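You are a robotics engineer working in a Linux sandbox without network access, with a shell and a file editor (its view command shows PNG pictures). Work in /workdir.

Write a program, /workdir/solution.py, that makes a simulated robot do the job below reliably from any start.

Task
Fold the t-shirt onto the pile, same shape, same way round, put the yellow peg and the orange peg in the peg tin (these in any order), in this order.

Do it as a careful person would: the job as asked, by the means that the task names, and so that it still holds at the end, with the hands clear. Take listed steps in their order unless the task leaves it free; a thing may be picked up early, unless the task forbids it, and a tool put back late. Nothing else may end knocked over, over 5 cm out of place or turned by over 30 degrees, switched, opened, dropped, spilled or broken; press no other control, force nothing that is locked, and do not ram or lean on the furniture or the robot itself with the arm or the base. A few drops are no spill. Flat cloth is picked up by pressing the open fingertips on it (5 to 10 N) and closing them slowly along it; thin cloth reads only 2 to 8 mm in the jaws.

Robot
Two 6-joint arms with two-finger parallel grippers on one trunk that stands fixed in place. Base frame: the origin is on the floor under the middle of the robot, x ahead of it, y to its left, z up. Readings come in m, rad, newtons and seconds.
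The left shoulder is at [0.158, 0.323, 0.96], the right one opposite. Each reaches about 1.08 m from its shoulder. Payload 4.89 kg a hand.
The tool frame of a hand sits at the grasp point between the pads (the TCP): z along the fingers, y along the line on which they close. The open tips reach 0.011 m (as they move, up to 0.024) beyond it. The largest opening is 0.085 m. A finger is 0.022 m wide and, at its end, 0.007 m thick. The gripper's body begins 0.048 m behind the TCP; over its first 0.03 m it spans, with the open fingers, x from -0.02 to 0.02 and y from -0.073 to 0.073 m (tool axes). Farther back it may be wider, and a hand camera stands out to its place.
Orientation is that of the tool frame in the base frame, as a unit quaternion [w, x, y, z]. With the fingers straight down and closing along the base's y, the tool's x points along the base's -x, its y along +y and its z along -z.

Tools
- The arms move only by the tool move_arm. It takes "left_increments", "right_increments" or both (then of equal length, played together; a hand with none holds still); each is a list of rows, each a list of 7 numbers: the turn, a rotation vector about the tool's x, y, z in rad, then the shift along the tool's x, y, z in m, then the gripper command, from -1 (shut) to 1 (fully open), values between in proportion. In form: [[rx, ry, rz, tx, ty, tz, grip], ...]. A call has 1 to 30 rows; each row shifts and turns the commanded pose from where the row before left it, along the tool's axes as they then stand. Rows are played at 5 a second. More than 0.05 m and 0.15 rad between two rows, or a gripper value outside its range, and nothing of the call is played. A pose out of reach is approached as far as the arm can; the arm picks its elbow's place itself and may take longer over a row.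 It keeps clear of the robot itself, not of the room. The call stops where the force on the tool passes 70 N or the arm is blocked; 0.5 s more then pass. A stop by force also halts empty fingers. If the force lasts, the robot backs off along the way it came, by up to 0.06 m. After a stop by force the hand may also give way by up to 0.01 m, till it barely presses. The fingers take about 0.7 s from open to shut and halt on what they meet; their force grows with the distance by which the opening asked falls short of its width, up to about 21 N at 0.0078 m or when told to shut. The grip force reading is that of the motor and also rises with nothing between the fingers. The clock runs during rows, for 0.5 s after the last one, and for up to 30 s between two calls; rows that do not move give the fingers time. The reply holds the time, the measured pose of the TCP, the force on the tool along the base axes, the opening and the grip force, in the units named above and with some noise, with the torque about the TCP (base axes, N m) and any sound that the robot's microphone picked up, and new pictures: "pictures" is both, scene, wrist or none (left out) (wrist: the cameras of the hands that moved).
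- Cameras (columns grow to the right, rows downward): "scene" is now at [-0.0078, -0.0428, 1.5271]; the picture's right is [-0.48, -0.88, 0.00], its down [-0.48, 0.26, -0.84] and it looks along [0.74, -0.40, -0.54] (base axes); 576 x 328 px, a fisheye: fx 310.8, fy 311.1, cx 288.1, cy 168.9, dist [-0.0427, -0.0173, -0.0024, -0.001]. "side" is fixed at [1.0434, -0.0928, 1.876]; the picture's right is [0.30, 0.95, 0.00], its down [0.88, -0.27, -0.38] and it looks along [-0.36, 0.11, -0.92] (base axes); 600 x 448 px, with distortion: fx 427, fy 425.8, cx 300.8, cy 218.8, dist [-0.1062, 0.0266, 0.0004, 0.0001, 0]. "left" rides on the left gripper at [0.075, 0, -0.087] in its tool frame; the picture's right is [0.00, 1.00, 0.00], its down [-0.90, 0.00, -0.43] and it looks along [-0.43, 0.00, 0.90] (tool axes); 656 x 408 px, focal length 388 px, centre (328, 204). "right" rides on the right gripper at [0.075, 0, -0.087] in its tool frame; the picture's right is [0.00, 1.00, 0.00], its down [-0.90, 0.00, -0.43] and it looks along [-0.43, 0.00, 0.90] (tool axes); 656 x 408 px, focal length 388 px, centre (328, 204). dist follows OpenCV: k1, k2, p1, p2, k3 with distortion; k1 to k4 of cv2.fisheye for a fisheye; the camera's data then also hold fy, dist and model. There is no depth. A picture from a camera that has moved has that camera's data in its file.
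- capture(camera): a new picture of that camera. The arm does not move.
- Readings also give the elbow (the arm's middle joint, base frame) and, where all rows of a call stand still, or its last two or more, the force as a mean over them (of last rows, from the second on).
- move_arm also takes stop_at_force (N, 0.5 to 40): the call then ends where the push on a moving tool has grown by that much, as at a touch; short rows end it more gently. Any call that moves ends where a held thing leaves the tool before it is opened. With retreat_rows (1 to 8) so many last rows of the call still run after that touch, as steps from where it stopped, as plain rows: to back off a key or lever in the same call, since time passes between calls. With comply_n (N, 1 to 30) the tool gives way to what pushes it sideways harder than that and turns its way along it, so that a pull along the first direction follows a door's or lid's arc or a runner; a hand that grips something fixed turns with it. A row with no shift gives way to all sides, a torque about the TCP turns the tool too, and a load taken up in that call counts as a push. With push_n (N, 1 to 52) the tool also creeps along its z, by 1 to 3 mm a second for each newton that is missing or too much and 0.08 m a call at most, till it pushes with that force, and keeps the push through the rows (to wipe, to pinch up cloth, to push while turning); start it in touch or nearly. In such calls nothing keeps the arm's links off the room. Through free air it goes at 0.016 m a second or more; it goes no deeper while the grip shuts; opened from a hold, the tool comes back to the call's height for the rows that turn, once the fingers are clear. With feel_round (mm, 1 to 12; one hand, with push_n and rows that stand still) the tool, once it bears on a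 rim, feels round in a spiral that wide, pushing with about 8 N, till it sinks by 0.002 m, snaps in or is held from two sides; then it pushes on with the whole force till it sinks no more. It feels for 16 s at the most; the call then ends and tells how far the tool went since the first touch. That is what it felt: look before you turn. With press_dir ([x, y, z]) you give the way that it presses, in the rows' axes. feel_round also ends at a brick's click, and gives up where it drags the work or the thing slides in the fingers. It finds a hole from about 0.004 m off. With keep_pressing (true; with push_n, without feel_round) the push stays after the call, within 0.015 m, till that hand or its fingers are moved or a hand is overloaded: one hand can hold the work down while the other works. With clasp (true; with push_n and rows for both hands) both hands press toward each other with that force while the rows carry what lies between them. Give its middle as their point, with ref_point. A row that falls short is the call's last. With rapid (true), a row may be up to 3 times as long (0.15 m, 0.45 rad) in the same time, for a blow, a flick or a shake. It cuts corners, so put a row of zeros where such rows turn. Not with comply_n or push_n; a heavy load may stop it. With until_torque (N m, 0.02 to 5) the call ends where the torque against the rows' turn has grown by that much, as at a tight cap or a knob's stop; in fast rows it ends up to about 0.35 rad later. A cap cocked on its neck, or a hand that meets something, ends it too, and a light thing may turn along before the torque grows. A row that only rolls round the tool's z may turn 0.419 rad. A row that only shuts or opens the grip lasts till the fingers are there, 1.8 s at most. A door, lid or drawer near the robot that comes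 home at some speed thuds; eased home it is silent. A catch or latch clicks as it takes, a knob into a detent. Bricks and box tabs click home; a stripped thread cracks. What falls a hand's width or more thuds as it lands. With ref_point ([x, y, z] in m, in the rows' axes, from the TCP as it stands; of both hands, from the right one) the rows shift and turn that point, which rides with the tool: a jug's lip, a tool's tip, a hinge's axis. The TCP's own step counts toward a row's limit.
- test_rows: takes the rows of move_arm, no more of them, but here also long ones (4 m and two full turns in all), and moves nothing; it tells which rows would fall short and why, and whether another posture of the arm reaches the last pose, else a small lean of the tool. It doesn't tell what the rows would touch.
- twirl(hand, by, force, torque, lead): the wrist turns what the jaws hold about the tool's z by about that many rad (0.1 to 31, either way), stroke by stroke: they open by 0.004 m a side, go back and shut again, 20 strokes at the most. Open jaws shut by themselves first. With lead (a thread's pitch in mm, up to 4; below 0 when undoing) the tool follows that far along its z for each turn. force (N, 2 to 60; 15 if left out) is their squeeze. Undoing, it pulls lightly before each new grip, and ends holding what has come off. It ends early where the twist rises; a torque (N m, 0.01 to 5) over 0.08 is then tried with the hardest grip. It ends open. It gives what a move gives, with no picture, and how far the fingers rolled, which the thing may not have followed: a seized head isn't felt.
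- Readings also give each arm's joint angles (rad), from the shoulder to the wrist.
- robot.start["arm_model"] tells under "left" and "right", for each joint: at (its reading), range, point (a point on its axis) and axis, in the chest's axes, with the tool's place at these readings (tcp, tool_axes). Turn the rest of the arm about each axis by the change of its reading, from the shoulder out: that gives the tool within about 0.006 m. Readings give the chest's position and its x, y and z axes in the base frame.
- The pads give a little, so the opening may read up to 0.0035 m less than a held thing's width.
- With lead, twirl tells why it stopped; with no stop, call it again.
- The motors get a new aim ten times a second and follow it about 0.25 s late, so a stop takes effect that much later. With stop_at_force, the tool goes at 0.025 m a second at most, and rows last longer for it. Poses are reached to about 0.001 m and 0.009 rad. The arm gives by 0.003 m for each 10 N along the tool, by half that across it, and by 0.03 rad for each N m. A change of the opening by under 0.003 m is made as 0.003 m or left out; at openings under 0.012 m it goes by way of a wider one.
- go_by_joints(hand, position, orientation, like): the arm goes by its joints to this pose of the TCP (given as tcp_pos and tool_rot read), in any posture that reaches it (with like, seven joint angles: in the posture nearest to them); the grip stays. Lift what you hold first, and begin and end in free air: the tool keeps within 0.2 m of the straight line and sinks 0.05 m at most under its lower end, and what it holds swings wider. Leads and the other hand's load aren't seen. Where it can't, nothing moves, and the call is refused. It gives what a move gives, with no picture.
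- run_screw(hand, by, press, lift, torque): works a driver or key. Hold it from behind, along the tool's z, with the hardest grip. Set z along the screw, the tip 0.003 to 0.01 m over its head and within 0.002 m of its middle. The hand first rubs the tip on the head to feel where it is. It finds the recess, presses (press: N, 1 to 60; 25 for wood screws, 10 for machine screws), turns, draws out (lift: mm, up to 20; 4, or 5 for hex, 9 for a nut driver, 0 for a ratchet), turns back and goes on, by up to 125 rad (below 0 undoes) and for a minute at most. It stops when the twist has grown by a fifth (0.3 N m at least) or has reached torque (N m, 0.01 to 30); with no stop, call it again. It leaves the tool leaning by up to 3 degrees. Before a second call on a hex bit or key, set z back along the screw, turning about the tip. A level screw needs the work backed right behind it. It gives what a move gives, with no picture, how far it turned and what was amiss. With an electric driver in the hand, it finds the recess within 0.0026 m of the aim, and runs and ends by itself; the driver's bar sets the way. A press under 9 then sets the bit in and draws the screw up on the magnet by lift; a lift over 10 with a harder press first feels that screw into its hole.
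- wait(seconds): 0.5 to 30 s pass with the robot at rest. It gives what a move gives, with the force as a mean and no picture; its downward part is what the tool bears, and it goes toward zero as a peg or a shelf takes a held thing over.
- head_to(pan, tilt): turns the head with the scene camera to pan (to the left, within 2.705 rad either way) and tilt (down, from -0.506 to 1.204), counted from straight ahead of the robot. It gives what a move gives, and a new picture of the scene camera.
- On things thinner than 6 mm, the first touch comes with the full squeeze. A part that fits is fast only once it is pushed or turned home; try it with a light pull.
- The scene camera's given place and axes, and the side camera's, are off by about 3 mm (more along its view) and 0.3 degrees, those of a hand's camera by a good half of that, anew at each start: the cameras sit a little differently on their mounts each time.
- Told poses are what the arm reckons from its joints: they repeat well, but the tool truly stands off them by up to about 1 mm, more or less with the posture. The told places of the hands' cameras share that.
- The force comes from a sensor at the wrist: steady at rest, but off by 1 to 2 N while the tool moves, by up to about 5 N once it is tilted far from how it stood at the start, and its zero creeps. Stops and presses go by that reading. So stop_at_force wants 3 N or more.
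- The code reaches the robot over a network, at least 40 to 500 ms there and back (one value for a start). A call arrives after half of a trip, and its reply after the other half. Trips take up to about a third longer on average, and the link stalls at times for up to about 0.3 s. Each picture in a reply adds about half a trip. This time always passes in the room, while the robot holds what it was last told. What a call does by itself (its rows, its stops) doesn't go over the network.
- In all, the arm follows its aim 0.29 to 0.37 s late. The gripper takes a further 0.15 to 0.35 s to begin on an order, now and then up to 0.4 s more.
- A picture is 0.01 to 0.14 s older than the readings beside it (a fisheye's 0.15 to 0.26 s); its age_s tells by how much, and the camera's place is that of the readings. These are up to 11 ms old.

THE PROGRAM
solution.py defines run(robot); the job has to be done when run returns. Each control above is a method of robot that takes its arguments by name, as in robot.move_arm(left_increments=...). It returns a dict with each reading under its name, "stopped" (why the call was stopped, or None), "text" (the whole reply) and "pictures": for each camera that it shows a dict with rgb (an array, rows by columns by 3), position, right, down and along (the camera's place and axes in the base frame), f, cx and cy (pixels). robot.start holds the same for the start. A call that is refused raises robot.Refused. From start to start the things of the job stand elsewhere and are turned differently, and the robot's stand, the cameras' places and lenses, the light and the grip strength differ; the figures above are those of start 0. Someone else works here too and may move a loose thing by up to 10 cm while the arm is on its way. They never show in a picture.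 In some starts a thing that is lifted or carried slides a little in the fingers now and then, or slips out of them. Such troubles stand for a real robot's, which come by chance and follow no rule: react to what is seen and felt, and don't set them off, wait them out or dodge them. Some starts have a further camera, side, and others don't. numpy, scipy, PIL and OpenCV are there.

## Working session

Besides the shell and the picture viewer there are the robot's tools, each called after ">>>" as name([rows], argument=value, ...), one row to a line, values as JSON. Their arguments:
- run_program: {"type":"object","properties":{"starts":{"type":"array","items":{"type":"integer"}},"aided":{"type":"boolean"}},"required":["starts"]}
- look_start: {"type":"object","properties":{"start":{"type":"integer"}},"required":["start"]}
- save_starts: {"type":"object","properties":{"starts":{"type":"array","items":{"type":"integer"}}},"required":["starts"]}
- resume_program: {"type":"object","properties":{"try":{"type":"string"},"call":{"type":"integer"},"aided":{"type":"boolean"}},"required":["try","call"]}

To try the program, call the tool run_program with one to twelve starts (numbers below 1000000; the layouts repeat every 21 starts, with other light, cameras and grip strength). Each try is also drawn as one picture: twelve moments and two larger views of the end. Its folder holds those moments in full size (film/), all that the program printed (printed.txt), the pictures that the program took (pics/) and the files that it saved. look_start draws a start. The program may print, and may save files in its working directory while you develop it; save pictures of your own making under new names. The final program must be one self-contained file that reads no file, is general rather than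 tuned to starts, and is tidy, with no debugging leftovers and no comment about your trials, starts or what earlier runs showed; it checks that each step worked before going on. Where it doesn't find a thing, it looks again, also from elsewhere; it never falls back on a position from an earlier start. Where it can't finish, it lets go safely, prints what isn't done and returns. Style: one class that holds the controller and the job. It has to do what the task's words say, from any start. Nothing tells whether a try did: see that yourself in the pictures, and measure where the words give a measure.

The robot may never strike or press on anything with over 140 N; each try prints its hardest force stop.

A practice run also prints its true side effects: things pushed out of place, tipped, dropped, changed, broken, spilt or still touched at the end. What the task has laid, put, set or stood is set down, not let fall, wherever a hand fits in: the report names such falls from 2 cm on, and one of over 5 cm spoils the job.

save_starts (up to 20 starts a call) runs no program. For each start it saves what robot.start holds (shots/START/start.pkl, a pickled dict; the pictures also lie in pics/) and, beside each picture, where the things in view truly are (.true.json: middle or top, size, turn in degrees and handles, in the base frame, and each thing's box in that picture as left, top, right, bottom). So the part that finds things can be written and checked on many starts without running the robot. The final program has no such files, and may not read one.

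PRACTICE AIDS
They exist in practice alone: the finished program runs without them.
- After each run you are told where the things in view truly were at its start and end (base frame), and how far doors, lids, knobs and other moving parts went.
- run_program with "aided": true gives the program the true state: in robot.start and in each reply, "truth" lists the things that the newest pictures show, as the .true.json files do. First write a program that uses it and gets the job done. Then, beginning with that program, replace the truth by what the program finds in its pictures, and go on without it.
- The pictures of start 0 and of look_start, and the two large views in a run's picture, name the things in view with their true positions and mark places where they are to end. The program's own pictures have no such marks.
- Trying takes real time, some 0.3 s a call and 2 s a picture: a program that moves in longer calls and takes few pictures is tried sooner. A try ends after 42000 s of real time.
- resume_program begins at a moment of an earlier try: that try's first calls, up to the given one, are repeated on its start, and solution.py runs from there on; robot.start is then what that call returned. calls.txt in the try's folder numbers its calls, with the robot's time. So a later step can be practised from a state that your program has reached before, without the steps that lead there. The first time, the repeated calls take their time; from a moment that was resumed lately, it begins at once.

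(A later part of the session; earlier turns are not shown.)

```bash
cd /workdir; sed -n 1,400p src/main.py
```

```text
"""Fold a crumpled t-shirt onto its pile, then put two pegs in the peg tin.

Places are complex numbers in the table's frame: the real part is the depth from
the table's near edge, the imaginary part runs to the left along that edge.
Heights are counted from the table top.
"""
from collections import namedtuple

import cv2
import numpy as np
from scipy.spatial.transform import Rotation

# A pose of the fingertips. `lean` is the way the fingers point, as long as their angle from upright.
Pose = namedtuple("Pose", "at height yaw lean width")
Place = namedtuple("Place", "at yaw")

HANDS = ("left", "right")
SIDE = {"left": 1, "right": -1}
DEG = np.pi / 180
DOWN = np.diag([-1.0, 1.0, -1.0])
FULL_OPENING = 0.085
USUAL_TABLE_HEIGHT = 0.74
FRONT_FACE = 0.016  # seen from the head, the table's front face adds this much to its top
UPRIGHT_REACH = 0.915
CORNERS = np.array([1 + 1j, -1 + 1j, -1 - 1j, 1 - 1j])
PEGS = ("yellow peg", "orange peg")

# Colours as (log red/green, log blue/green), counted from the colour of the table's wood.
COLOURS = {
    "wood": lambda r, b: (abs(r) < 0.11) & (abs(b) < 0.13),
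    "shirt": lambda r, b: (b - r > 0.8) & (b > 0.3),
    "print": lambda r, b: (b < 0.05) & (r > -0.3),
    "pile": lambda r, b: (r > 0.22) & (b > 0.14),
    "tin": lambda r, b: (r < -0.36) & (b < 0.2),
    "yellow peg": lambda r, b: (b < -0.2) & (r < 0.13) & (r > -0.2),
    "orange peg": lambda r, b: (r > 0.16) & (b < -0.06),
}
# The height at which a thing's outline is seen, and the least and greatest area of that outline.
OUTLINES = {
    "shirt": (0.006, 0.012, 0.2),
    "pile": (0.04, 0.028, 0.07),
    "tin": (0.036, 0.008, 0.026),
    "yellow peg": (0.011, 0.0003, 0.004),
    "orange peg": (0.011, 0.0003, 0.004),
}


class LaundryRobot:
    def __init__(self, robot):
        self.robot = robot
        self.readings = dict(robot.start)
        self.table_z = USUAL_TABLE_HEIGHT
        self.origin, self.inward = 0j, 1 + 0j
        self.table_ends = (-1.5, 1.5)
        self.places = {}
        self.aim = {}
        self.read_aims()

    # ------------------------------------------------------------------ geometry

    @staticmethod
    def unit(angle):
        return np.exp(1j * angle)

    @staticmethod
    def wrap(angle, about=0.0, period=2 * np.pi):
        return about + (angle - about + period / 2) % period - period / 2

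    @staticmethod
    def tip_length(width):
        """How far the fingertips reach beyond the TCP at this opening."""
        return np.sqrt(0.0572 ** 2 - max(width / 2 - 0.005, 0) ** 2) - 0.0332

    @staticmethod
    def distance_to_line(points, start, end):
        along = np.clip(((points - start) / (end - start + 1e-9)).real, 0, 1)
        return abs(points - start - along * (end - start))

    @staticmethod
    def rectangle(points):
        """The smallest rectangle round the points: its Place (yaw along its length) and size."""
        (x, y), (a, b), angle = cv2.minAreaRect(np.c_[points.real, points.imag].astype(np.float32))
        return Place(complex(x, y), angle * DEG + (a < b) * np.pi / 2), complex(max(a, b), min(a, b))

    def to_base(self, at, height):
        flat = self.origin + np.asarray(at) * self.inward
        return np.stack([flat.real, flat.imag, np.broadcast_to(self.table_z + height, flat.shape)], -1)

    def to_table(self, point):
        return (complex(point[0], point[1]) - self.origin) / self.inward

    def shoulder(self, hand):
        return self.to_table(self.robot.start["arm_model"][hand]["point"][0])

    def heading(self, hand, at):
        return np.angle(at - self.shoulder(hand))

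    def tool_frame(self, pose):
        """The TCP and the tool's axes in the base frame."""
        lean = pose.lean * self.inward
        axes = (Rotation.from_rotvec([lean.imag, -lean.real, 0])
                * Rotation.from_rotvec([0, 0, pose.yaw + np.angle(self.inward)])).as_matrix() @ DOWN
        return self.to_base(pose.at, pose.height) - self.tip_length(pose.width) * axes[:, 2], axes

    def measured_pose(self, hand, width, about):
        w, x, y, z = self.readings[hand + "_tool_rot"]
        axes = Rotation.from_quat([x, y, z, w]).as_matrix()
        tip = np.array(self.readings[hand + "_tcp_pos"]) + self.tip_length(width) * axes[:, 2]
        lean = np.arccos(np.clip(-axes[2, 2], -1, 1)) * self.unit(np.arctan2(axes[1, 2], axes[0, 2]))
        upright = Rotation.from_rotvec([-lean.imag, lean.real, 0]).as_matrix() @ axes @ DOWN
        yaw = np.arctan2(upright[1, 0], upright[0, 0]) - np.angle(self.inward)
        return Pose(self.to_table(tip), tip[2] - self.table_z, self.wrap(yaw, about), lean / self.inward, width)

    def spare_reach(self, hand, pose):
        """How much farther the arm could stretch in this pose."""
        tcp, axes = self.tool_frame(pose)
        shoulder = np.add(self.robot.start["arm_model"][hand]["point"][0], self.robot.start["chest position"])
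        wrist = tcp - 0.242 * axes[:, 2] - shoulder
        pan = np.arctan2(wrist[1], wrist[0]) + SIDE[hand] * np.arcsin(min(0.134 / np.hypot(*wrist[:2]), 1))
        across = np.array([-np.sin(pan), np.cos(pan), 0])
        link = np.cross(axes[:, 2], across)
        return 0.817 - np.linalg.norm(wrist - 0.1 * link / np.linalg.norm(link) + SIDE[hand] * 0.134 * across)

    def in_reach(self, hand, pose):
        """The pose, leaned away from the shoulder as far as the arm needs to get there."""
        step = 2 * DEG * self.unit(self.heading(hand, pose.at))
        while self.spare_reach(hand, pose) < 0.01 and abs(pose.lean) < 75 * DEG:
            pose = pose._replace(lean=pose.lean + step)
        return pose

    def grip_pose(self, hand, at, yaw, width, play=0.0, most_lean=42):
        """A pose with both fingertips level, as upright and as near this yaw as reach allows, or None."""
        heading = self.heading(hand, at)
        turns = np.arange(-play, play + 1, 5)
        options = sorted(((lean, turn) for lean in range(0, most_lean + 1, 3) for turn in turns),
                         key=lambda option: option[0] + 0.7 * abs(option[1]))
        for lean, turn in options:
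            way = self.wrap(yaw + turn * DEG, heading, np.pi)
            pose = Pose(at, 0.0, way, lean * DEG * self.unit(way), width)
            if self.spare_reach(hand, pose) > 0.01:
                return pose
        return None

    # ------------------------------------------------------------------ motion

    def call(self, control, **arguments):
        reply = getattr(self.robot, control)(**arguments)
        self.readings.update(reply)
        return reply

    def read_aims(self):
        for hand in HANDS:
            width = min(self.readings[hand + "_opening"], FULL_OPENING)
            self.aim[hand] = self.measured_pose(hand, width, 0.0)

    def force(self, hand):
        return np.array(self.readings[hand + "_ft_force"])

    def opening(self, hand):
        return self.readings[hand + "_opening"]

    def move(self, *steps, **options):
        """Play the steps and return the last reply.

        A step maps hands to poses; "stride" is its longest row (m), "rows" their least number.
        """
        hands = [hand for hand in HANDS if any(hand in step for step in steps)]
        rows = {hand: [] for hand in hands}
        for step in steps:
            goals = {hand: step.get(hand, self.aim[hand]) for hand in hands}
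            stride, count = step.get("stride", 0.048), step.get("rows", 1)
            for hand, goal in goals.items():
                start = self.aim[hand]
                shift = np.linalg.norm(self.tool_frame(goal)[0] - self.tool_frame(start)[0])
                turn = np.hypot(goal.yaw - start.yaw, abs(goal.lean - start.lean))
                count = max(count, int(np.ceil(max(shift / stride, turn / (2.9 * max(stride, 0.048))))))
            for hand, goal in goals.items():
                rows[hand] += self.rows_between(self.aim[hand], goal, count)
                self.aim[hand] = goal
        for first in range(0, len(rows[hands[0]]), 30):
            part = {hand + "_increments": rows[hand][first:first + 30] for hand in hands}
            table = np.concatenate(list(part.values()))
            rapid = (np.linalg.norm(table[:, :3], axis=1).max() > 0.149
                     or np.linalg.norm(table[:, 3:6], axis=1).max() > 0.0499)
            reply = self.call("move_arm", **part, **options, **({"rapid": True} if rapid else {}))
            if reply["stopped"]:
                break
        for hand in hands:
            aim = self.aim[hand]
            miss = np.linalg.norm(self.tool_frame(aim)[0] - self.readings[hand + "_tcp_pos"])
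            if reply["stopped"] or miss > 0.012:
                self.aim[hand] = self.measured_pose(hand, aim.width, aim.yaw)
        return reply

    def rows_between(self, start, goal, count):
        rows = []
        tcp, axes = self.tool_frame(start)
        for index in range(1, count + 1):
            pose = Pose(*(a + (b - a) * index / count for a, b in zip(start, goal)))
            next_tcp, next_axes = self.tool_frame(pose)
            row = [*Rotation.from_matrix(axes.T @ next_axes).as_rotvec(), *(axes.T @ (next_tcp - tcp)),
                   np.clip(2 * pose.width / FULL_OPENING - 1, -1, 1)]
            rows.append([float(value) for value in row])
            tcp, axes = next_tcp, next_axes
        return rows

    def raised(self, hand, pose, height):
        return self.in_reach(hand, pose._replace(height=height))

    def rest_pose(self, hand):
        return Pose(self.shoulder(hand) + 0.4, 0.3, 0.0, 0j, FULL_OPENING)

    def travel(self, goals, clearance=0.12):
        """Steps that take hands to these poses, up and over whatever lies on the table."""
        up = {hand: self.raised(hand, self.aim[hand], clearance)
              for hand in goals if self.aim[hand].height < clearance - 0.01}
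        over = {hand: self.raised(hand, goal, max(goal.height, clearance)) for hand, goal in goals.items()}
        steps = [{**up, "stride": 0.07}] if up else []
        steps.append({**over, "stride": 0.12})
        if any(goal.height < clearance for goal in goals.values()):
            steps.append({**goals, "stride": 0.06})
        return steps

    def rest(self):
        self.move(*self.travel({hand: self.rest_pose(hand) for hand in HANDS}))

    def with_other_resting(self, hand, pose):
        return {**{other: self.rest_pose(other) for other in HANDS}, hand: pose}

    def touch(self, hand, at, expected):
        """Feel for the height of a surface."""
        pose = self.in_reach(hand, Pose(at, expected + 0.03, self.heading(hand, at), 0j, 0.0))
        self.move(*self.travel(self.with_other_resting(hand, pose), expected + 0.12), {"rows": 2})
        if not self.move({hand: pose._replace(height=expected - 0.04)}, stop_at_force=5)["stopped"]:
            raise RuntimeError("felt no surface where one was expected")
        return self.aim[hand].height - 0.011 * np.sin(abs(pose.lean))

    # ------------------------------------------------------------------ vision

    @staticmethod
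    def project(camera, points):
        ray = (points - camera["position"]) @ np.array([camera["right"], camera["down"], camera["along"]]).T
        flat = (ray[..., 0] + 1j * ray[..., 1]) / np.maximum(ray[..., 2], 1e-3)
        if camera.get("model") == "fisheye":
            angle = np.minimum(np.arctan(abs(flat)), 1.3)
            flat = flat / (abs(flat) + 1e-9) * angle * np.polyval([*camera["dist"][::-1], 1], angle ** 2)
        return (camera["f"] * flat.real + camera["cx"],
                camera.get("fy", camera["f"]) * flat.imag + camera["cy"])

    @staticmethod
    def tints(picture):
        """Log red/green, log blue/green and log brightness of each pixel, counted from the wood's."""
        logs = np.log(cv2.GaussianBlur(picture["rgb"].astype(np.float32), (0, 0), 0.6) + 4)
        tints = np.dstack([logs[..., 0] - logs[..., 1], logs[..., 2] - logs[..., 1], logs[..., 1]])
        warm = (tints[..., 0] > 0.05) & (tints[..., 0] < 0.42) & (tints[..., 1] < -0.24) & (tints[..., 2] > 3.7)
        return tints - (np.median(tints[warm], axis=0) if warm.sum() > 500 else np.float32([0.22, -0.38, 4.6]))

    def top_view(self, picture, centre, half, height, step):
        """A grid of places round the centre, and the tints that the picture shows there at this height."""
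        if "tints" not in picture:
            picture["tints"] = self.tints(picture)
        ticks = np.arange(-half, half, step)
        grid = centre + ticks[:, None] + 1j * ticks[None, :]
        columns, rows = self.project(picture, self.to_base(grid, height))
        return grid, cv2.remap(picture["tints"], columns.astype(np.float32), rows.astype(np.float32),
                               cv2.INTER_LINEAR, borderValue=(0, 0, -9))

    @staticmethod
    def coloured(view, name, darkest=-1.7):
        return COLOURS[name](view[..., 0], view[..., 1]) & (view[..., 2] > darkest)

    @staticmethod
    def morph(mask, operation, size):
        kernel = cv2.getStructuringElement(cv2.MORPH_ELLIPSE, (size, size))
        return cv2.morphologyEx(mask.astype(np.uint8), operation, kernel) > 0

    @staticmethod
    def patches(mask):
        """The mask's patches with their holes filled, largest first."""
        contours, _ = cv2.findContours(mask.astype(np.uint8), cv2.RETR_EXTERNAL, cv2.CHAIN_APPROX_NONE)
        return [cv2.drawContours(np.zeros(mask.shape, np.uint8), [contour], 0, 1, -1) > 0
                for contour in sorted(contours, key=cv2.contourArea, reverse=True)[:6]]

    def on_table(self, at, margin=0.0):
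        return ((at.real > margin) & (at.real < 0.7 - margin)
                & (at.imag > self.table_ends[0] + margin) & (at.imag < self.table_ends[1] - margin))

    def outline(self, picture, name, centre, half, step):
        """The places that a thing covers, if the picture shows all of it."""
        height, least, most = OUTLINES[name]
        grid, view = self.top_view(picture, centre, half, height, step)
        mask = self.coloured(view, name) & self.on_table(grid, 0.025 if name in PEGS else 0.0)
        mask = self.morph(mask, cv2.MORPH_CLOSE, 5)
        hidden = view[..., 2] < -1.25
        hidden[[0, -1], :] = hidden[:, [0, -1]] = True
        for patch in self.patches(self.morph(mask, cv2.MORPH_OPEN, 3)):
            if not least < patch.sum() * step ** 2 < most:
                continue
            inner, outer = (self.morph(patch, cv2.MORPH_DILATE, 2 * int(gap / step) + 1) for gap in (0.008, 0.018))
            ring = outer & ~inner & self.on_table(grid)
            if self.coloured(view, "wood")[ring].mean() > 0.45 and hidden[ring].mean() < 0.08:
                return grid[patch]
        return None

    def scene_picture(self, pan):
        return self.call("head_to", pan=float(pan), tilt=0.72)["pictures"]["scene"]

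    def look_at(self, hand, at, height, before=()):
        """A picture of this place from a hand's camera."""
        way = self.heading(hand, at)
        pose = Pose(at + (0.075 - 0.3 * (height + 0.1)) * self.unit(way), height, way, 0j, FULL_OPENING)
        while self.spare_reach(hand, pose) < 0.01:
            pose = pose._replace(at=pose.at - 0.01 * self.unit(way))
        steps = self.travel(self.with_other_resting(hand, pose))
        self.move(*before, *steps, {"rows": 1})
        return self.call("capture", camera=hand)["pictures"][hand]

    def nearer_hand(self, *places):
        return min(HANDS, key=lambda hand: max(abs(at - self.shoulder(hand)) for at in places))

    def find_table(self, picture):
        """Set the table's frame from the straight edge of wood that faces the robot."""
        grid, view = self.top_view(picture, self.to_table((0.6, 0)), 1.2, 0.0, 0.005)
        wood = self.morph(self.coloured(view, "wood", -0.75), cv2.MORPH_CLOSE, 3)
        tops = self.patches(self.morph(wood, cv2.MORPH_OPEN, 15))
        if not tops or tops[0].sum() < 8000:
            return False
        rim = self.origin + grid[tops[0] & ~self.morph(tops[0], cv2.MORPH_ERODE, 3)] * self.inward

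        def edge_points(angle):
            depth = (rim / self.unit(angle)).real
            return rim[abs(depth - np.percentile(depth, 4)) < 0.007]

        rough = max(np.arange(-60, 60, 0.5) * DEG, key=lambda angle: len(edge_points(angle)))
        edge = edge_points(rough) / self.unit(rough)
        if len(edge) < 80 or not 0.3 < edge.real.mean() < 1.0:
            return False
        self.inward = self.unit(rough - np.arctan(np.polyfit(edge.imag, edge.real, 1)[0]))
        self.origin = (np.median((edge_points(rough) / self.inward).real) + FRONT_FACE) * self.inward
        top = (rim - self.origin) / self.inward
        self.table_ends = tuple(np.percentile(top.imag[top.real < 0.45], [0.5, 99.5]))
        self.read_aims()
        return True

    def search(self, name):
        """Look over the table, with the head and then with the hands, for where a thing roughly is."""
        self.rest()
        middle = 0.3 + 1j * np.mean(self.table_ends)
        facing = np.angle(self.inward)
        views = [lambda pan=pan: self.scene_picture(facing + pan) for pan in (0, -0.45, 0.45)]
        views += [lambda at=at: self.look_at(self.nearer_hand(at), at, 0.42)
                  for at in 0.2 + 1j * np.linspace(self.table_ends[0] + 0.2, self.table_ends[1] - 0.2, 5)]
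        for view in views:
            points = self.outline(view(), name, middle, 0.9, 0.003)
            if points is not None:
                return points.mean()
        raise RuntimeError(f"the {name} is nowhere to be seen")

    def survey(self):
        """Find the table and, roughly, everything on it."""
        self.rest()
        if not any(self.find_table(self.scene_picture(pan)) for pan in (0, -0.7, 0.7)):
            raise RuntimeError("the table is nowhere to be seen")
        self.rest()
        picture = self.scene_picture(np.angle(self.inward))
        self.find_table(picture)
        for name in OUTLINES:
            points = self.outline(picture, name, 0.3 + 1j * np.mean(self.table_ends), 0.9, 0.003)
            self.places[name] = self.search(name) if points is None else points.mean()

    def inspect(self, name, hand=None):
        """Look at a thing from close by and return its outline."""
        large = name in ("shirt", "pile")
        for attempt in range(4):
            if attempt == 2:
                self.places[name] = self.search(name)
            at = self.places[name]
            height = (0.3 if large else 0.16) + 0.13 * (attempt % 2)
            picture = self.look_at(hand or self.nearer_hand(at), at, height)
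            points = self.outline(picture, name, at, 0.36 if large else 0.22, 0.0015 if large else 0.001)
            if points is not None:
                self.places[name] = points.mean()
                return points
        raise RuntimeError(f"found no clear view of the {name}")

    # ------------------------------------------------------------------ pegs and tin

    def peg_place(self, name):
        points = self.inspect(name)
        middle = points.mean()
        yaw = np.angle(((points - middle) ** 2).sum()) / 2
        along = ((points - middle) / self.unit(yaw)).real
        return Place(middle + (along.max() + along.min()) / 2 * self.unit(yaw), yaw)

    def tin_place(self):
        return self.rectangle(self.inspect("tin"))

    def carry(self, hand, grip, goal, lift, opening):
        """Grip a thing, carry it to the goal and set it down; tell whether it stayed in the hand."""
        self.move(*self.travel({hand: grip._replace(height=grip.height + 0.05)}), {hand: grip})
```

```bash
cd /workdir; sed -n 400,800p src/main.py
```

```text
        self.move(*self.travel({hand: grip._replace(height=grip.height + 0.05)}), {hand: grip})
        self.move({hand: grip._replace(width=0.0), "rows": 3}, {"rows": 2})
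        grip, goal = self.aim[hand], goal._replace(width=0.0)
        held = self.opening(hand) > 0.0012
        if held:
            reply = self.move({hand: grip._replace(height=grip.height + lift)},
                              {hand: goal._replace(height=goal.height + lift), "stride": 0.04},
                              {hand: goal._replace(height=goal.height + min(lift, 0.02))})
            held = not reply["stopped"] and self.opening(hand) > 0.0012
        if held:
            self.move({hand: goal._replace(height=goal.height - 0.001)}, stop_at_force=4)
        self.move({hand: self.aim[hand]._replace(width=opening), "rows": 2}, {"rows": 2},
                  {hand: self.raised(hand, self.aim[hand]._replace(width=opening), 0.09)})
        return held

    def move_peg(self, name, peg, goal, floor=0.0):
        """Take a peg to a Place; a goal without a yaw keeps the peg's own."""
        hand = self.nearer_hand(peg.at, goal.at)
        grip = self.grip_pose(hand, peg.at, peg.yaw, 0.045, play=35)
        if grip is None:
            raise RuntimeError(f"the {name} is out of reach")
        skew = abs(self.wrap(grip.yaw - peg.yaw, 0, np.pi))
        grip = grip._replace(height=0.004 + 0.011 * np.sin(abs(grip.lean)), width=0.042 + 0.04 * skew)
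        yaw = grip.yaw if goal.yaw is None else self.wrap(goal.yaw, self.heading(hand, goal.at), np.pi)
        down = Pose(goal.at, grip.height + floor, yaw, abs(grip.lean) * self.unit(yaw), 0.0)
        if self.carry(hand, grip, self.in_reach(hand, down), 0.065, 0.027):
            self.places[name] = goal.at
            return True
        self.places[name] = self.aim[hand].at
        return False

    def slide_tin(self, goal):
        """Hold the tin by its rim and move it, just clear of the table, to a Place."""
        for _ in range(4):
            tin, size = self.tin_place()
            turn = self.wrap(goal.yaw - tin.yaw, 0, np.pi)
            if abs(tin.at - goal.at) < 0.015 and abs(turn) < 10 * DEG:
                return
            hand = self.nearer_hand(tin.at, goal.at)
            options = []
            for wall in range(4):
                way = self.unit(tin.yaw + wall * np.pi / 2)
                rim = way * ((size.imag if wall % 2 else size.real) / 2 - 0.004)
                yaw = self.wrap(np.angle(way) + np.pi / 2, self.heading(hand, tin.at), np.pi)
                for lean in np.arange(0, 36, 5) * DEG:
                    grip = Pose(tin.at + rim, 0.018, yaw, lean * self.unit(yaw), 0.04)
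                    down = Pose(goal.at + rim * self.unit(turn), 0.018, yaw + turn,
                                lean * self.unit(yaw + turn), 0.0)
                    spare = min(self.spare_reach(hand, grip), self.spare_reach(hand, down))
                    options.append((lean + abs(rim) + 100 * max(0.01 - spare, 0), grip, down))
            _, grip, down = min(options, key=lambda option: option[0])
            held = self.carry(hand, grip, down, 0.005, 0.04)
            self.places["tin"] = goal.at if held else self.aim[hand].at
        raise RuntimeError("the tin would not go where it should")

    def free_spot(self, start, radius, allowed):
        """The handiest place for a thing of this size among those that the test allows."""
        spots = (np.arange(0, 0.6, 0.01)[:, None] + 1j * np.arange(-1.2, 1.2, 0.01)).ravel()
        spots = spots[self.on_table(spots, radius + 0.015) & allowed(spots)]
        if not len(spots):
            raise RuntimeError("there is no free place on the table")
        stretch = np.min([np.maximum(abs(spots - self.shoulder(hand)), abs(start - self.shoulder(hand)) - 0.1)
                          for hand in HANDS], axis=0)
        return spots[np.argmin(abs(spots - start) + 6 * np.maximum(stretch - UPRIGHT_REACH, 0))]

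    def clear_of_work(self, at):
        """How far places are from the strip of table on which the shirt and the pile will move."""
        return np.maximum(at.real - 0.35, at.imag - self.shirt_line - 0.23)

    def make_room(self):
        """Move the pegs and the tin out of the way, as far as they are in it."""
        self.tin_home, _ = self.tin_place()
        home = parking = self.tin_home.at
        if self.clear_of_work(home) < 0.05:
            parking = self.free_spot(home, 0.07, lambda at: self.clear_of_work(at) > 0.055)
        for name, other in zip(PEGS, PEGS[::-1]):
            def room(at):
                return np.minimum(self.clear_of_work(at) - 0.03, self.distance_to_line(at, home, parking) - 0.125)

            for _ in range(3):
                at = self.places[name]
                if self.clear_of_work(at) > 0.02 and (parking == home or room(at) > -0.015):
                    break
                peg = self.peg_place(name)
                spot = self.free_spot(peg.at, 0.035, lambda at: (room(at) > 0) & (abs(at - self.places[other]) > 0.1))
                self.move_peg(name, peg, Place(spot, 0.0))
        if parking != home:
            deep = parking.real - 0.35 > parking.imag - self.shirt_line - 0.23
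            self.slide_tin(Place(parking, np.pi / 2 if deep else 0.0))

    def put_pegs_in_tin(self):
        for name, side in zip(PEGS, (1, -1)):
            for _ in range(5):
                peg = self.peg_place(name)
                tin, size = self.tin_place()
                inside = (peg.at - tin.at) / self.unit(tin.yaw)
                if abs(inside.real) < size.real / 2 - 0.015 and abs(inside.imag) < size.imag / 2 - 0.005:
                    break
                hand = self.nearer_hand(peg.at, tin.at)
                if abs(peg.at - self.shoulder(hand)) > UPRIGHT_REACH + 0.07:
                    spot = self.free_spot(peg.at, 0.05, lambda at: np.min(
                        [abs(at - self.places[thing]) - (0.22 if thing in ("shirt", "pile") else 0.13)
                         for thing in OUTLINES if thing != name], axis=0) > 0)
                    self.move_peg(name, peg, Place(spot, None))
                    continue
                goal = tin.at + side * (0.018 + 0.014j) * self.unit(self.wrap(tin.yaw, self.tin_home.yaw, np.pi))
                self.move_peg(name, peg, Place(goal, tin.yaw), floor=0.004)
            else:
                raise RuntimeError(f"the {name} is not in the tin")

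    # ------------------------------------------------------------------ the pile

    def measure_pile(self):
        """Find the pile's size, its height and the end at which its collar lies."""
        points = self.inspect("pile")
        (at, yaw), self.pile_size = self.rectangle(points)
        local = (points - at) / self.unit(yaw)
        middle = local.real[abs(local.imag) < 0.02]
        notch_ahead = self.pile_size.real / 2 - middle.max() > self.pile_size.real / 2 + middle.min()
        self.pile = self.pile_home = Place(at, self.wrap(yaw + (0 if notch_ahead else np.pi)))
        self.pile_height = self.touch("right", at - 0.04 * self.unit(self.pile.yaw), 0.04)

    def see_pile(self, loaded):
        """Where the pile is now, with or without the shirt on it."""
        if loaded:
            self.places["shirt"] = self.pile.at
            at, yaw = self.packet_place()
            yaw = self.wrap(yaw - self.packet_offset.yaw, self.pile.yaw, np.pi / 2)
            at -= self.packet_offset.at * self.unit(yaw)
        else:
            self.places["pile"] = self.pile.at
            (at, yaw), _ = self.rectangle(self.inspect("pile"))
            yaw = self.wrap(yaw, self.pile.yaw, np.pi)
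        self.pile = Place(at, yaw)
        self.places["pile"] = at

    def push_contact(self, start, goal):
        """For pushes along arcs between Places: the way to push in the pile's frame, the point
        of its side to push on, and how hard such a push is to keep steady (above 1: too hard)."""
        turn = goal.yaw - start.yaw
        way = (goal.at - start.at) * self.unit(-start.yaw - turn / 2) / np.sinc(turn / 2 / np.pi)
        feet = 0.42 * (CORNERS.real * self.pile_size.real + 1j * CORNERS.imag * self.pile_size.imag)
        friction = self.unit(np.angle(way[..., None] + 1j * turn[..., None] * feet))
        moment = (np.conj(feet) * friction).imag.sum(-1)
        quarter = np.round(np.angle(friction.sum(-1)) / (np.pi / 2))
        normal = self.unit(quarter * np.pi / 2)
        force = friction.sum(-1) / normal + 1e-6
        depth = np.where(quarter % 2, self.pile_size.imag, self.pile_size.real) / 2
        span = (self.pile_size.real + self.pile_size.imag) / 2 - depth
        offset = -(moment + depth * force.imag) / force.real
        difficulty = np.maximum(abs(np.angle(force)) / (24 * DEG), abs(offset) / (span - 0.04))
        return normal, (1j * np.clip(offset, 0.05 - span, span - 0.05) - depth) * normal, difficulty

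    def along_arc(self, start, goal, part):
        turn = goal.yaw - start.yaw
        bend = self.unit((part - 1) * turn / 2) * np.sinc(part * turn / 2 / np.pi) / np.sinc(turn / 2 / np.pi)
        return Place(start.at + (goal.at - start.at) * part * bend, start.yaw + part * turn)

    def push_cost(self, start, goal, loaded, left_limit):
        normal, contact, difficulty = self.push_contact(start, goal)
        cost = 1 + abs(goal.at - start.at) + difficulty ** 2 + 50 * np.maximum(difficulty - 1, 0)
        for part in (0.0, 0.33, 0.67, 1.0):
            at, yaw = self.along_arc(start, goal, part)
            tip, way = at + (contact - 0.03 * normal) * self.unit(yaw), normal * self.unit(yaw)
            stretch = np.min([abs(tip - 0.266 * np.sin(lean * DEG) * way - self.shoulder("right"))
                              for lean in ((15, 30) if loaded else (-25, 0, 30))], axis=0)
            cost = cost + 100 * np.maximum(stretch - UPRIGHT_REACH, 0)
            if part:
                width = (abs(np.sin(yaw)) * self.pile_size.real + abs(np.cos(yaw)) * self.pile_size.imag) / 2
                cost = cost + 100 * np.maximum(np.max([0.075 - at.real, at.real - 0.3, at.imag + width - left_limit,
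                                                       self.table_ends[0] + 0.1 - at.imag], axis=0), 0)
        return cost

    def next_push(self, goal, loaded, left_limit):
        """The end of the first push on the easiest way of up to three pushes to the goal."""
        random = np.random.default_rng(0)
        start = self.pile
        lateral, yaws = (start.at.imag, goal.at.imag), (start.yaw, goal.yaw)
        at = np.r_[start.at, goal.at, random.uniform(0.08, 0.28, 350)
                   + 1j * random.uniform(min(lateral) - 0.15, max(lateral) + 0.08, 350)]
        yaw = np.r_[yaws, random.uniform(min(yaws) - 0.4, max(yaws) + 0.4, 350)]
        cost = self.push_cost(Place(at[:, None], yaw[:, None]), Place(at[None, :], yaw[None, :]), loaded, left_limit)
        np.fill_diagonal(cost, 0)
        to_goal = (cost + cost[:, 1]).min(axis=1)
        best = 1 + np.argmin((cost[0] + to_goal)[1:])
        return Place(at[best], yaw[best])

    def push_pile(self, goal, loaded):
        """Push the lowest garment along an arc with the right hand's open fingers."""
        normal, contact, _ = self.push_contact(Place(*map(np.array, self.pile)), Place(*map(np.array, goal)))
        parts = np.linspace(0, 1, 2 + int((abs(goal.at - self.pile.at) + 0.1 * abs(goal.yaw - self.pile.yaw)) / 0.03))
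        track = [self.along_arc(self.pile, goal, part) for part in parts]
        middle = track[len(track) // 2]
        twist = self.wrap(middle.yaw + np.angle(normal), self.heading("right", middle.at), np.pi) - middle.yaw

        def pusher(place, gap, height=0.009):
            way = normal * self.unit(place.yaw)
            poses = [Pose(place.at + contact * self.unit(place.yaw) - (gap + 0.011) * way, height,
                          place.yaw + twist, lean * DEG * way, 0.07) for lean in (25, 15, 30, 5, -5, -15, -25)]
            return next((pose for pose in poses if self.spare_reach("right", pose) > 0.008),
                        max(poses, key=lambda pose: self.spare_reach("right", pose)))

        self.move(*self.travel({"right": pusher(track[0], 0.025)}, 0.13), {"rows": 1})
        self.move(*({"right": pusher(place, 0.0)} for place in track), {"rows": 1}, {"right": pusher(goal, 0.025)})
        self.pile = goal

    def slide_pile(self, goal, loaded, left_limit):
        for attempt in range(7):
            slack = 1 + 0.4 * max(attempt - 2, 0)
            if abs(self.pile.at - goal.at) < 0.016 * slack and abs(self.pile.yaw - goal.yaw) < 7 * DEG * slack:
                return
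            self.push_pile(self.next_push(goal, loaded, left_limit), loaded)
            self.see_pile(loaded)
        raise RuntimeError("the pile would not go where it should")

    def plan_work(self):
        """Choose where the pile will stand, as far right as the left hand can work, and the shirt will lie."""
        lines = np.arange(*self.table_ends, 0.005)
        stretch = np.maximum(*(abs(corner + 1j * lines - self.shoulder("left"))
                               for corner in (0.18 + 0.075j, -0.01 - 0.12j)))
        line = min(lines[stretch < max(0.985, stretch.min() + 0.02)].min(), self.table_ends[1] - 0.56)
        self.pile_spot = Place(complex(0.11, line), -np.pi / 2)
        self.shirt_line = line + 0.32

    # ------------------------------------------------------------------ the shirt

    def pinch(self, grips, floor=0.0):
        """Press the open fingertips on the cloth and close them; return the hands that hold some."""
        def at(height, closed=False):
            return {hand: pose._replace(height=floor + height + 0.011 * np.sin(abs(pose.lean)),
                                        width=0.0 if closed else pose.width) for hand, pose in grips.items()}

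        self.move(*self.travel(at(0.05), floor + 0.1), at(0.008), {**at(-0.0005), "rows": 2},
                  {**at(-0.0005, True), "rows": 4}, {"rows": 3})
        return [hand for hand in grips if self.opening(hand) > 0.0012]

    def let_go(self, away, opening=0.035):
        """Open the hands and draw them off the cloth, each by its shift."""
        opened = {hand: self.aim[hand]._replace(width=opening, height=self.aim[hand].height + 0.003) for hand in away}
        self.move({**opened, "rows": 2}, {"rows": 1},
                  {hand: self.raised(hand, pose._replace(at=pose.at + away[hand]), pose.height + 0.07)
                   for hand, pose in opened.items()})

    def spread_shirt(self):
        """Lift the heap by the two ends of its longest span and lay it out toward the table's edge."""
        points = self.inspect("shirt")
        way = max(self.unit(np.arange(0, 180, 2) * DEG), key=lambda way: np.ptp((points / way).real))
        along = (points / way).real
        ends = {"left": points[along > along.max() - 0.031].mean(), "right": points[along < along.min() + 0.031].mean()}
        grips = {hand: self.grip_pose(hand, ends[hand], np.angle(way) + twist * DEG, 0.05, play=40)
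                 for hand, twist in (("left", 160), ("right", 70))}
        if None in grips.values():
            raise RuntimeError("the shirt is out of reach")
        self.pinch(grips)
        self.lay_out()

    def lay_out(self):
        def hang(depth, height, slope):
            return {hand: self.in_reach(hand, Pose(complex(depth, self.shirt_line + side * 0.13),
                                                   height - side * slope, -side * 70 * DEG,
                                                   40 * DEG * self.unit(-side * 70 * DEG), 0.0))
                    for hand, side in SIDE.items()}

        self.move({**{hand: self.raised(hand, self.aim[hand], 0.15) for hand in HANDS}, "stride": 0.08},
                  {**hang(0.2, 0.44, 0.016), "stride": 0.08}, {"rows": 1},
                  hang(0.31, 0.35, 0.016), hang(0.09, 0.125, 0.008), hang(0.03, 0.025, 0))
        self.let_go({hand: -0.02 + 0.05j * side for hand, side in SIDE.items()}, 0.04)
        self.places["shirt"] = complex(0.14, self.shirt_line)

    def waist(self):
        """The ends of the line on which the spread shirt is to be folded in half."""
        at = self.places["shirt"]
        picture = self.look_at(self.nearer_hand(at), at, 0.36)
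        grid, view = self.top_view(picture, at, 0.33, 0.004, 0.0015)
        cloth = self.patches(self.morph(self.coloured(view, "shirt") & (grid.real > -0.01), cv2.MORPH_CLOSE, 7))[0]
        points = grid[cloth]
        lateral = np.median(points.imag[points.real > 0.1]) + np.arange(-0.1, 0.101, 0.01)
        hem = np.array([points.real[abs(points.imag - line) < 0.002].max(initial=0) for line in lateral])
        pairs = np.triu_indices(len(lateral), 5)
        slope = np.median(np.subtract.outer(hem, hem)[pairs] / np.subtract.outer(lateral, lateral)[pairs])
        down = self.unit(-np.arctan(slope))
        hem_middle = complex(np.median(hem - slope * (lateral - lateral.mean())), lateral.mean())
        middle = hem_middle - 0.19 * down
        local = (points - middle) / down
        ends = {}
        for hand, side in SIDE.items():
            half = min((side * local.imag)[abs(local.real - ahead) < 0.003].max(initial=0) + 0.15 * ahead
                       for ahead in np.arange(0, 0.061, 0.01))
            ends[hand] = middle + 1j * side * (half - 0.022) * down
        return ends

    def halve_onto_pile(self):
        """Lift the shirt by its waist and lay it on the pile, the hem half under the chest."""
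        ends = self.waist()
        span = ends["left"] - ends["right"]
        grips = {hand: Pose(at, 0.0, np.angle(-span), 0j, 0.035) for hand, at in ends.items()}
        grips = {hand: pose._replace(yaw=self.wrap(pose.yaw, -np.pi / 2)) for hand, pose in grips.items()}
        self.pinch(grips)
        collar = self.unit(self.pile.yaw)

        def hold(middle, line, height, lean=0j):
            return {hand: self.in_reach(hand, Pose(middle + side * (abs(span) / 2 + 0.001) * self.unit(line), height,
                                                   self.wrap(line - np.pi, -np.pi / 4), lean, 0.0))
                    for hand, side in SIDE.items()}

        def over_pile(ahead, height, lean):
            return hold(self.pile.at + ahead * collar, self.pile.yaw - np.pi / 2, self.pile_height + height,
                        lean * DEG * collar)

        middle = (ends["left"] + ends["right"]) / 2
        first, last = np.angle(span), self.wrap(self.pile.yaw - np.pi / 2, np.pi)
        self.move(hold(middle, first, 0.12), *(
            hold(middle + (self.pile.at - middle) * max(part - 0.25, 0), first + (last - first) * (part - 0.25), 0.31)
            for part in (0.25, 0.5, 0.75, 1.0)), over_pile(0.1, 0.265, 0), {"rows": 2})
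        self.move(over_pile(0.12, 0.215, 5), over_pile(0.0, 0.1, 20), over_pile(-0.095, 0.02, 30))
        self.let_go({hand: -0.04 * collar for hand in HANDS})

    def tuck(self, side, inset=0.068):
        """Lift one side of the halved shirt by its fold line and lay it down with its flap underneath."""
        collar = self.unit(self.pile.yaw)
        outward = 1j * side * collar
        spots = {"right": (0.065, 0.15), "left": (-0.075, 0.11)}

        def hands(inward, part, height, width=0.0):
            return {hand: Pose(self.pile.at + ahead * collar + (inset - inward * lift / 0.15) * outward,
                               self.pile_height + part * lift + height,
                               self.pile.yaw + (np.pi if hand == "right" else 0),
                               SIDE[hand] * (28 if hand == "left" else 8) * DEG * collar, width)
                    for hand, (ahead, lift) in spots.items()}

        def reached(*arguments):
            return {hand: self.in_reach(hand, pose) for hand, pose in hands(*arguments).items()}

        self.pinch(hands(0, 0, 0, 0.035), self.pile_height)
        self.move(reached(0.03, 0.5, 0), reached(0.085, 1, 0), {"rows": 2},
                  reached(0.075, 0.7, 0), reached(0.035, 0.25, 0.005), reached(0.005, 0, 0.02))
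        self.let_go({hand: 0.03 * outward for hand in HANDS})

    def packet_place(self):
        at = self.pile.at
        picture = self.look_at("right", at, 0.33)
        grid, view = self.top_view(picture, at, 0.25, self.pile_height + 0.005, 0.0015)
        cover = self.coloured(view, "shirt") | self.coloured(view, "pile") & self.on_table(grid, 0.02)
        return self.rectangle(grid[self.patches(self.morph(cover, cv2.MORPH_OPEN, 7))[0]])[0]

    def fold_shirt(self):
        self.spread_shirt()
        self.see_pile(False)
        self.slide_pile(self.pile_spot, False, self.shirt_line - 0.18)
        self.halve_onto_pile()
        self.packet_place()
        for side in (1, -1):
            self.tuck(side)
            at, yaw = self.packet_place()
        self.packet_offset = Place((at - self.pile.at) / self.unit(self.pile.yaw),
                                   self.wrap(yaw - self.pile.yaw, 0, np.pi / 2))
        self.slide_pile(self.pile_home, True, self.shirt_line)

    # ------------------------------------------------------------------ the job

    def do_job(self):
        self.survey()
        self.plan_work()
        self.measure_pile()
        self.make_room()
        self.fold_shirt()
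        self.slide_tin(self.tin_home)
        self.put_pegs_in_tin()
        self.rest()


def run(robot):
    LaundryRobot(robot).do_job()
```

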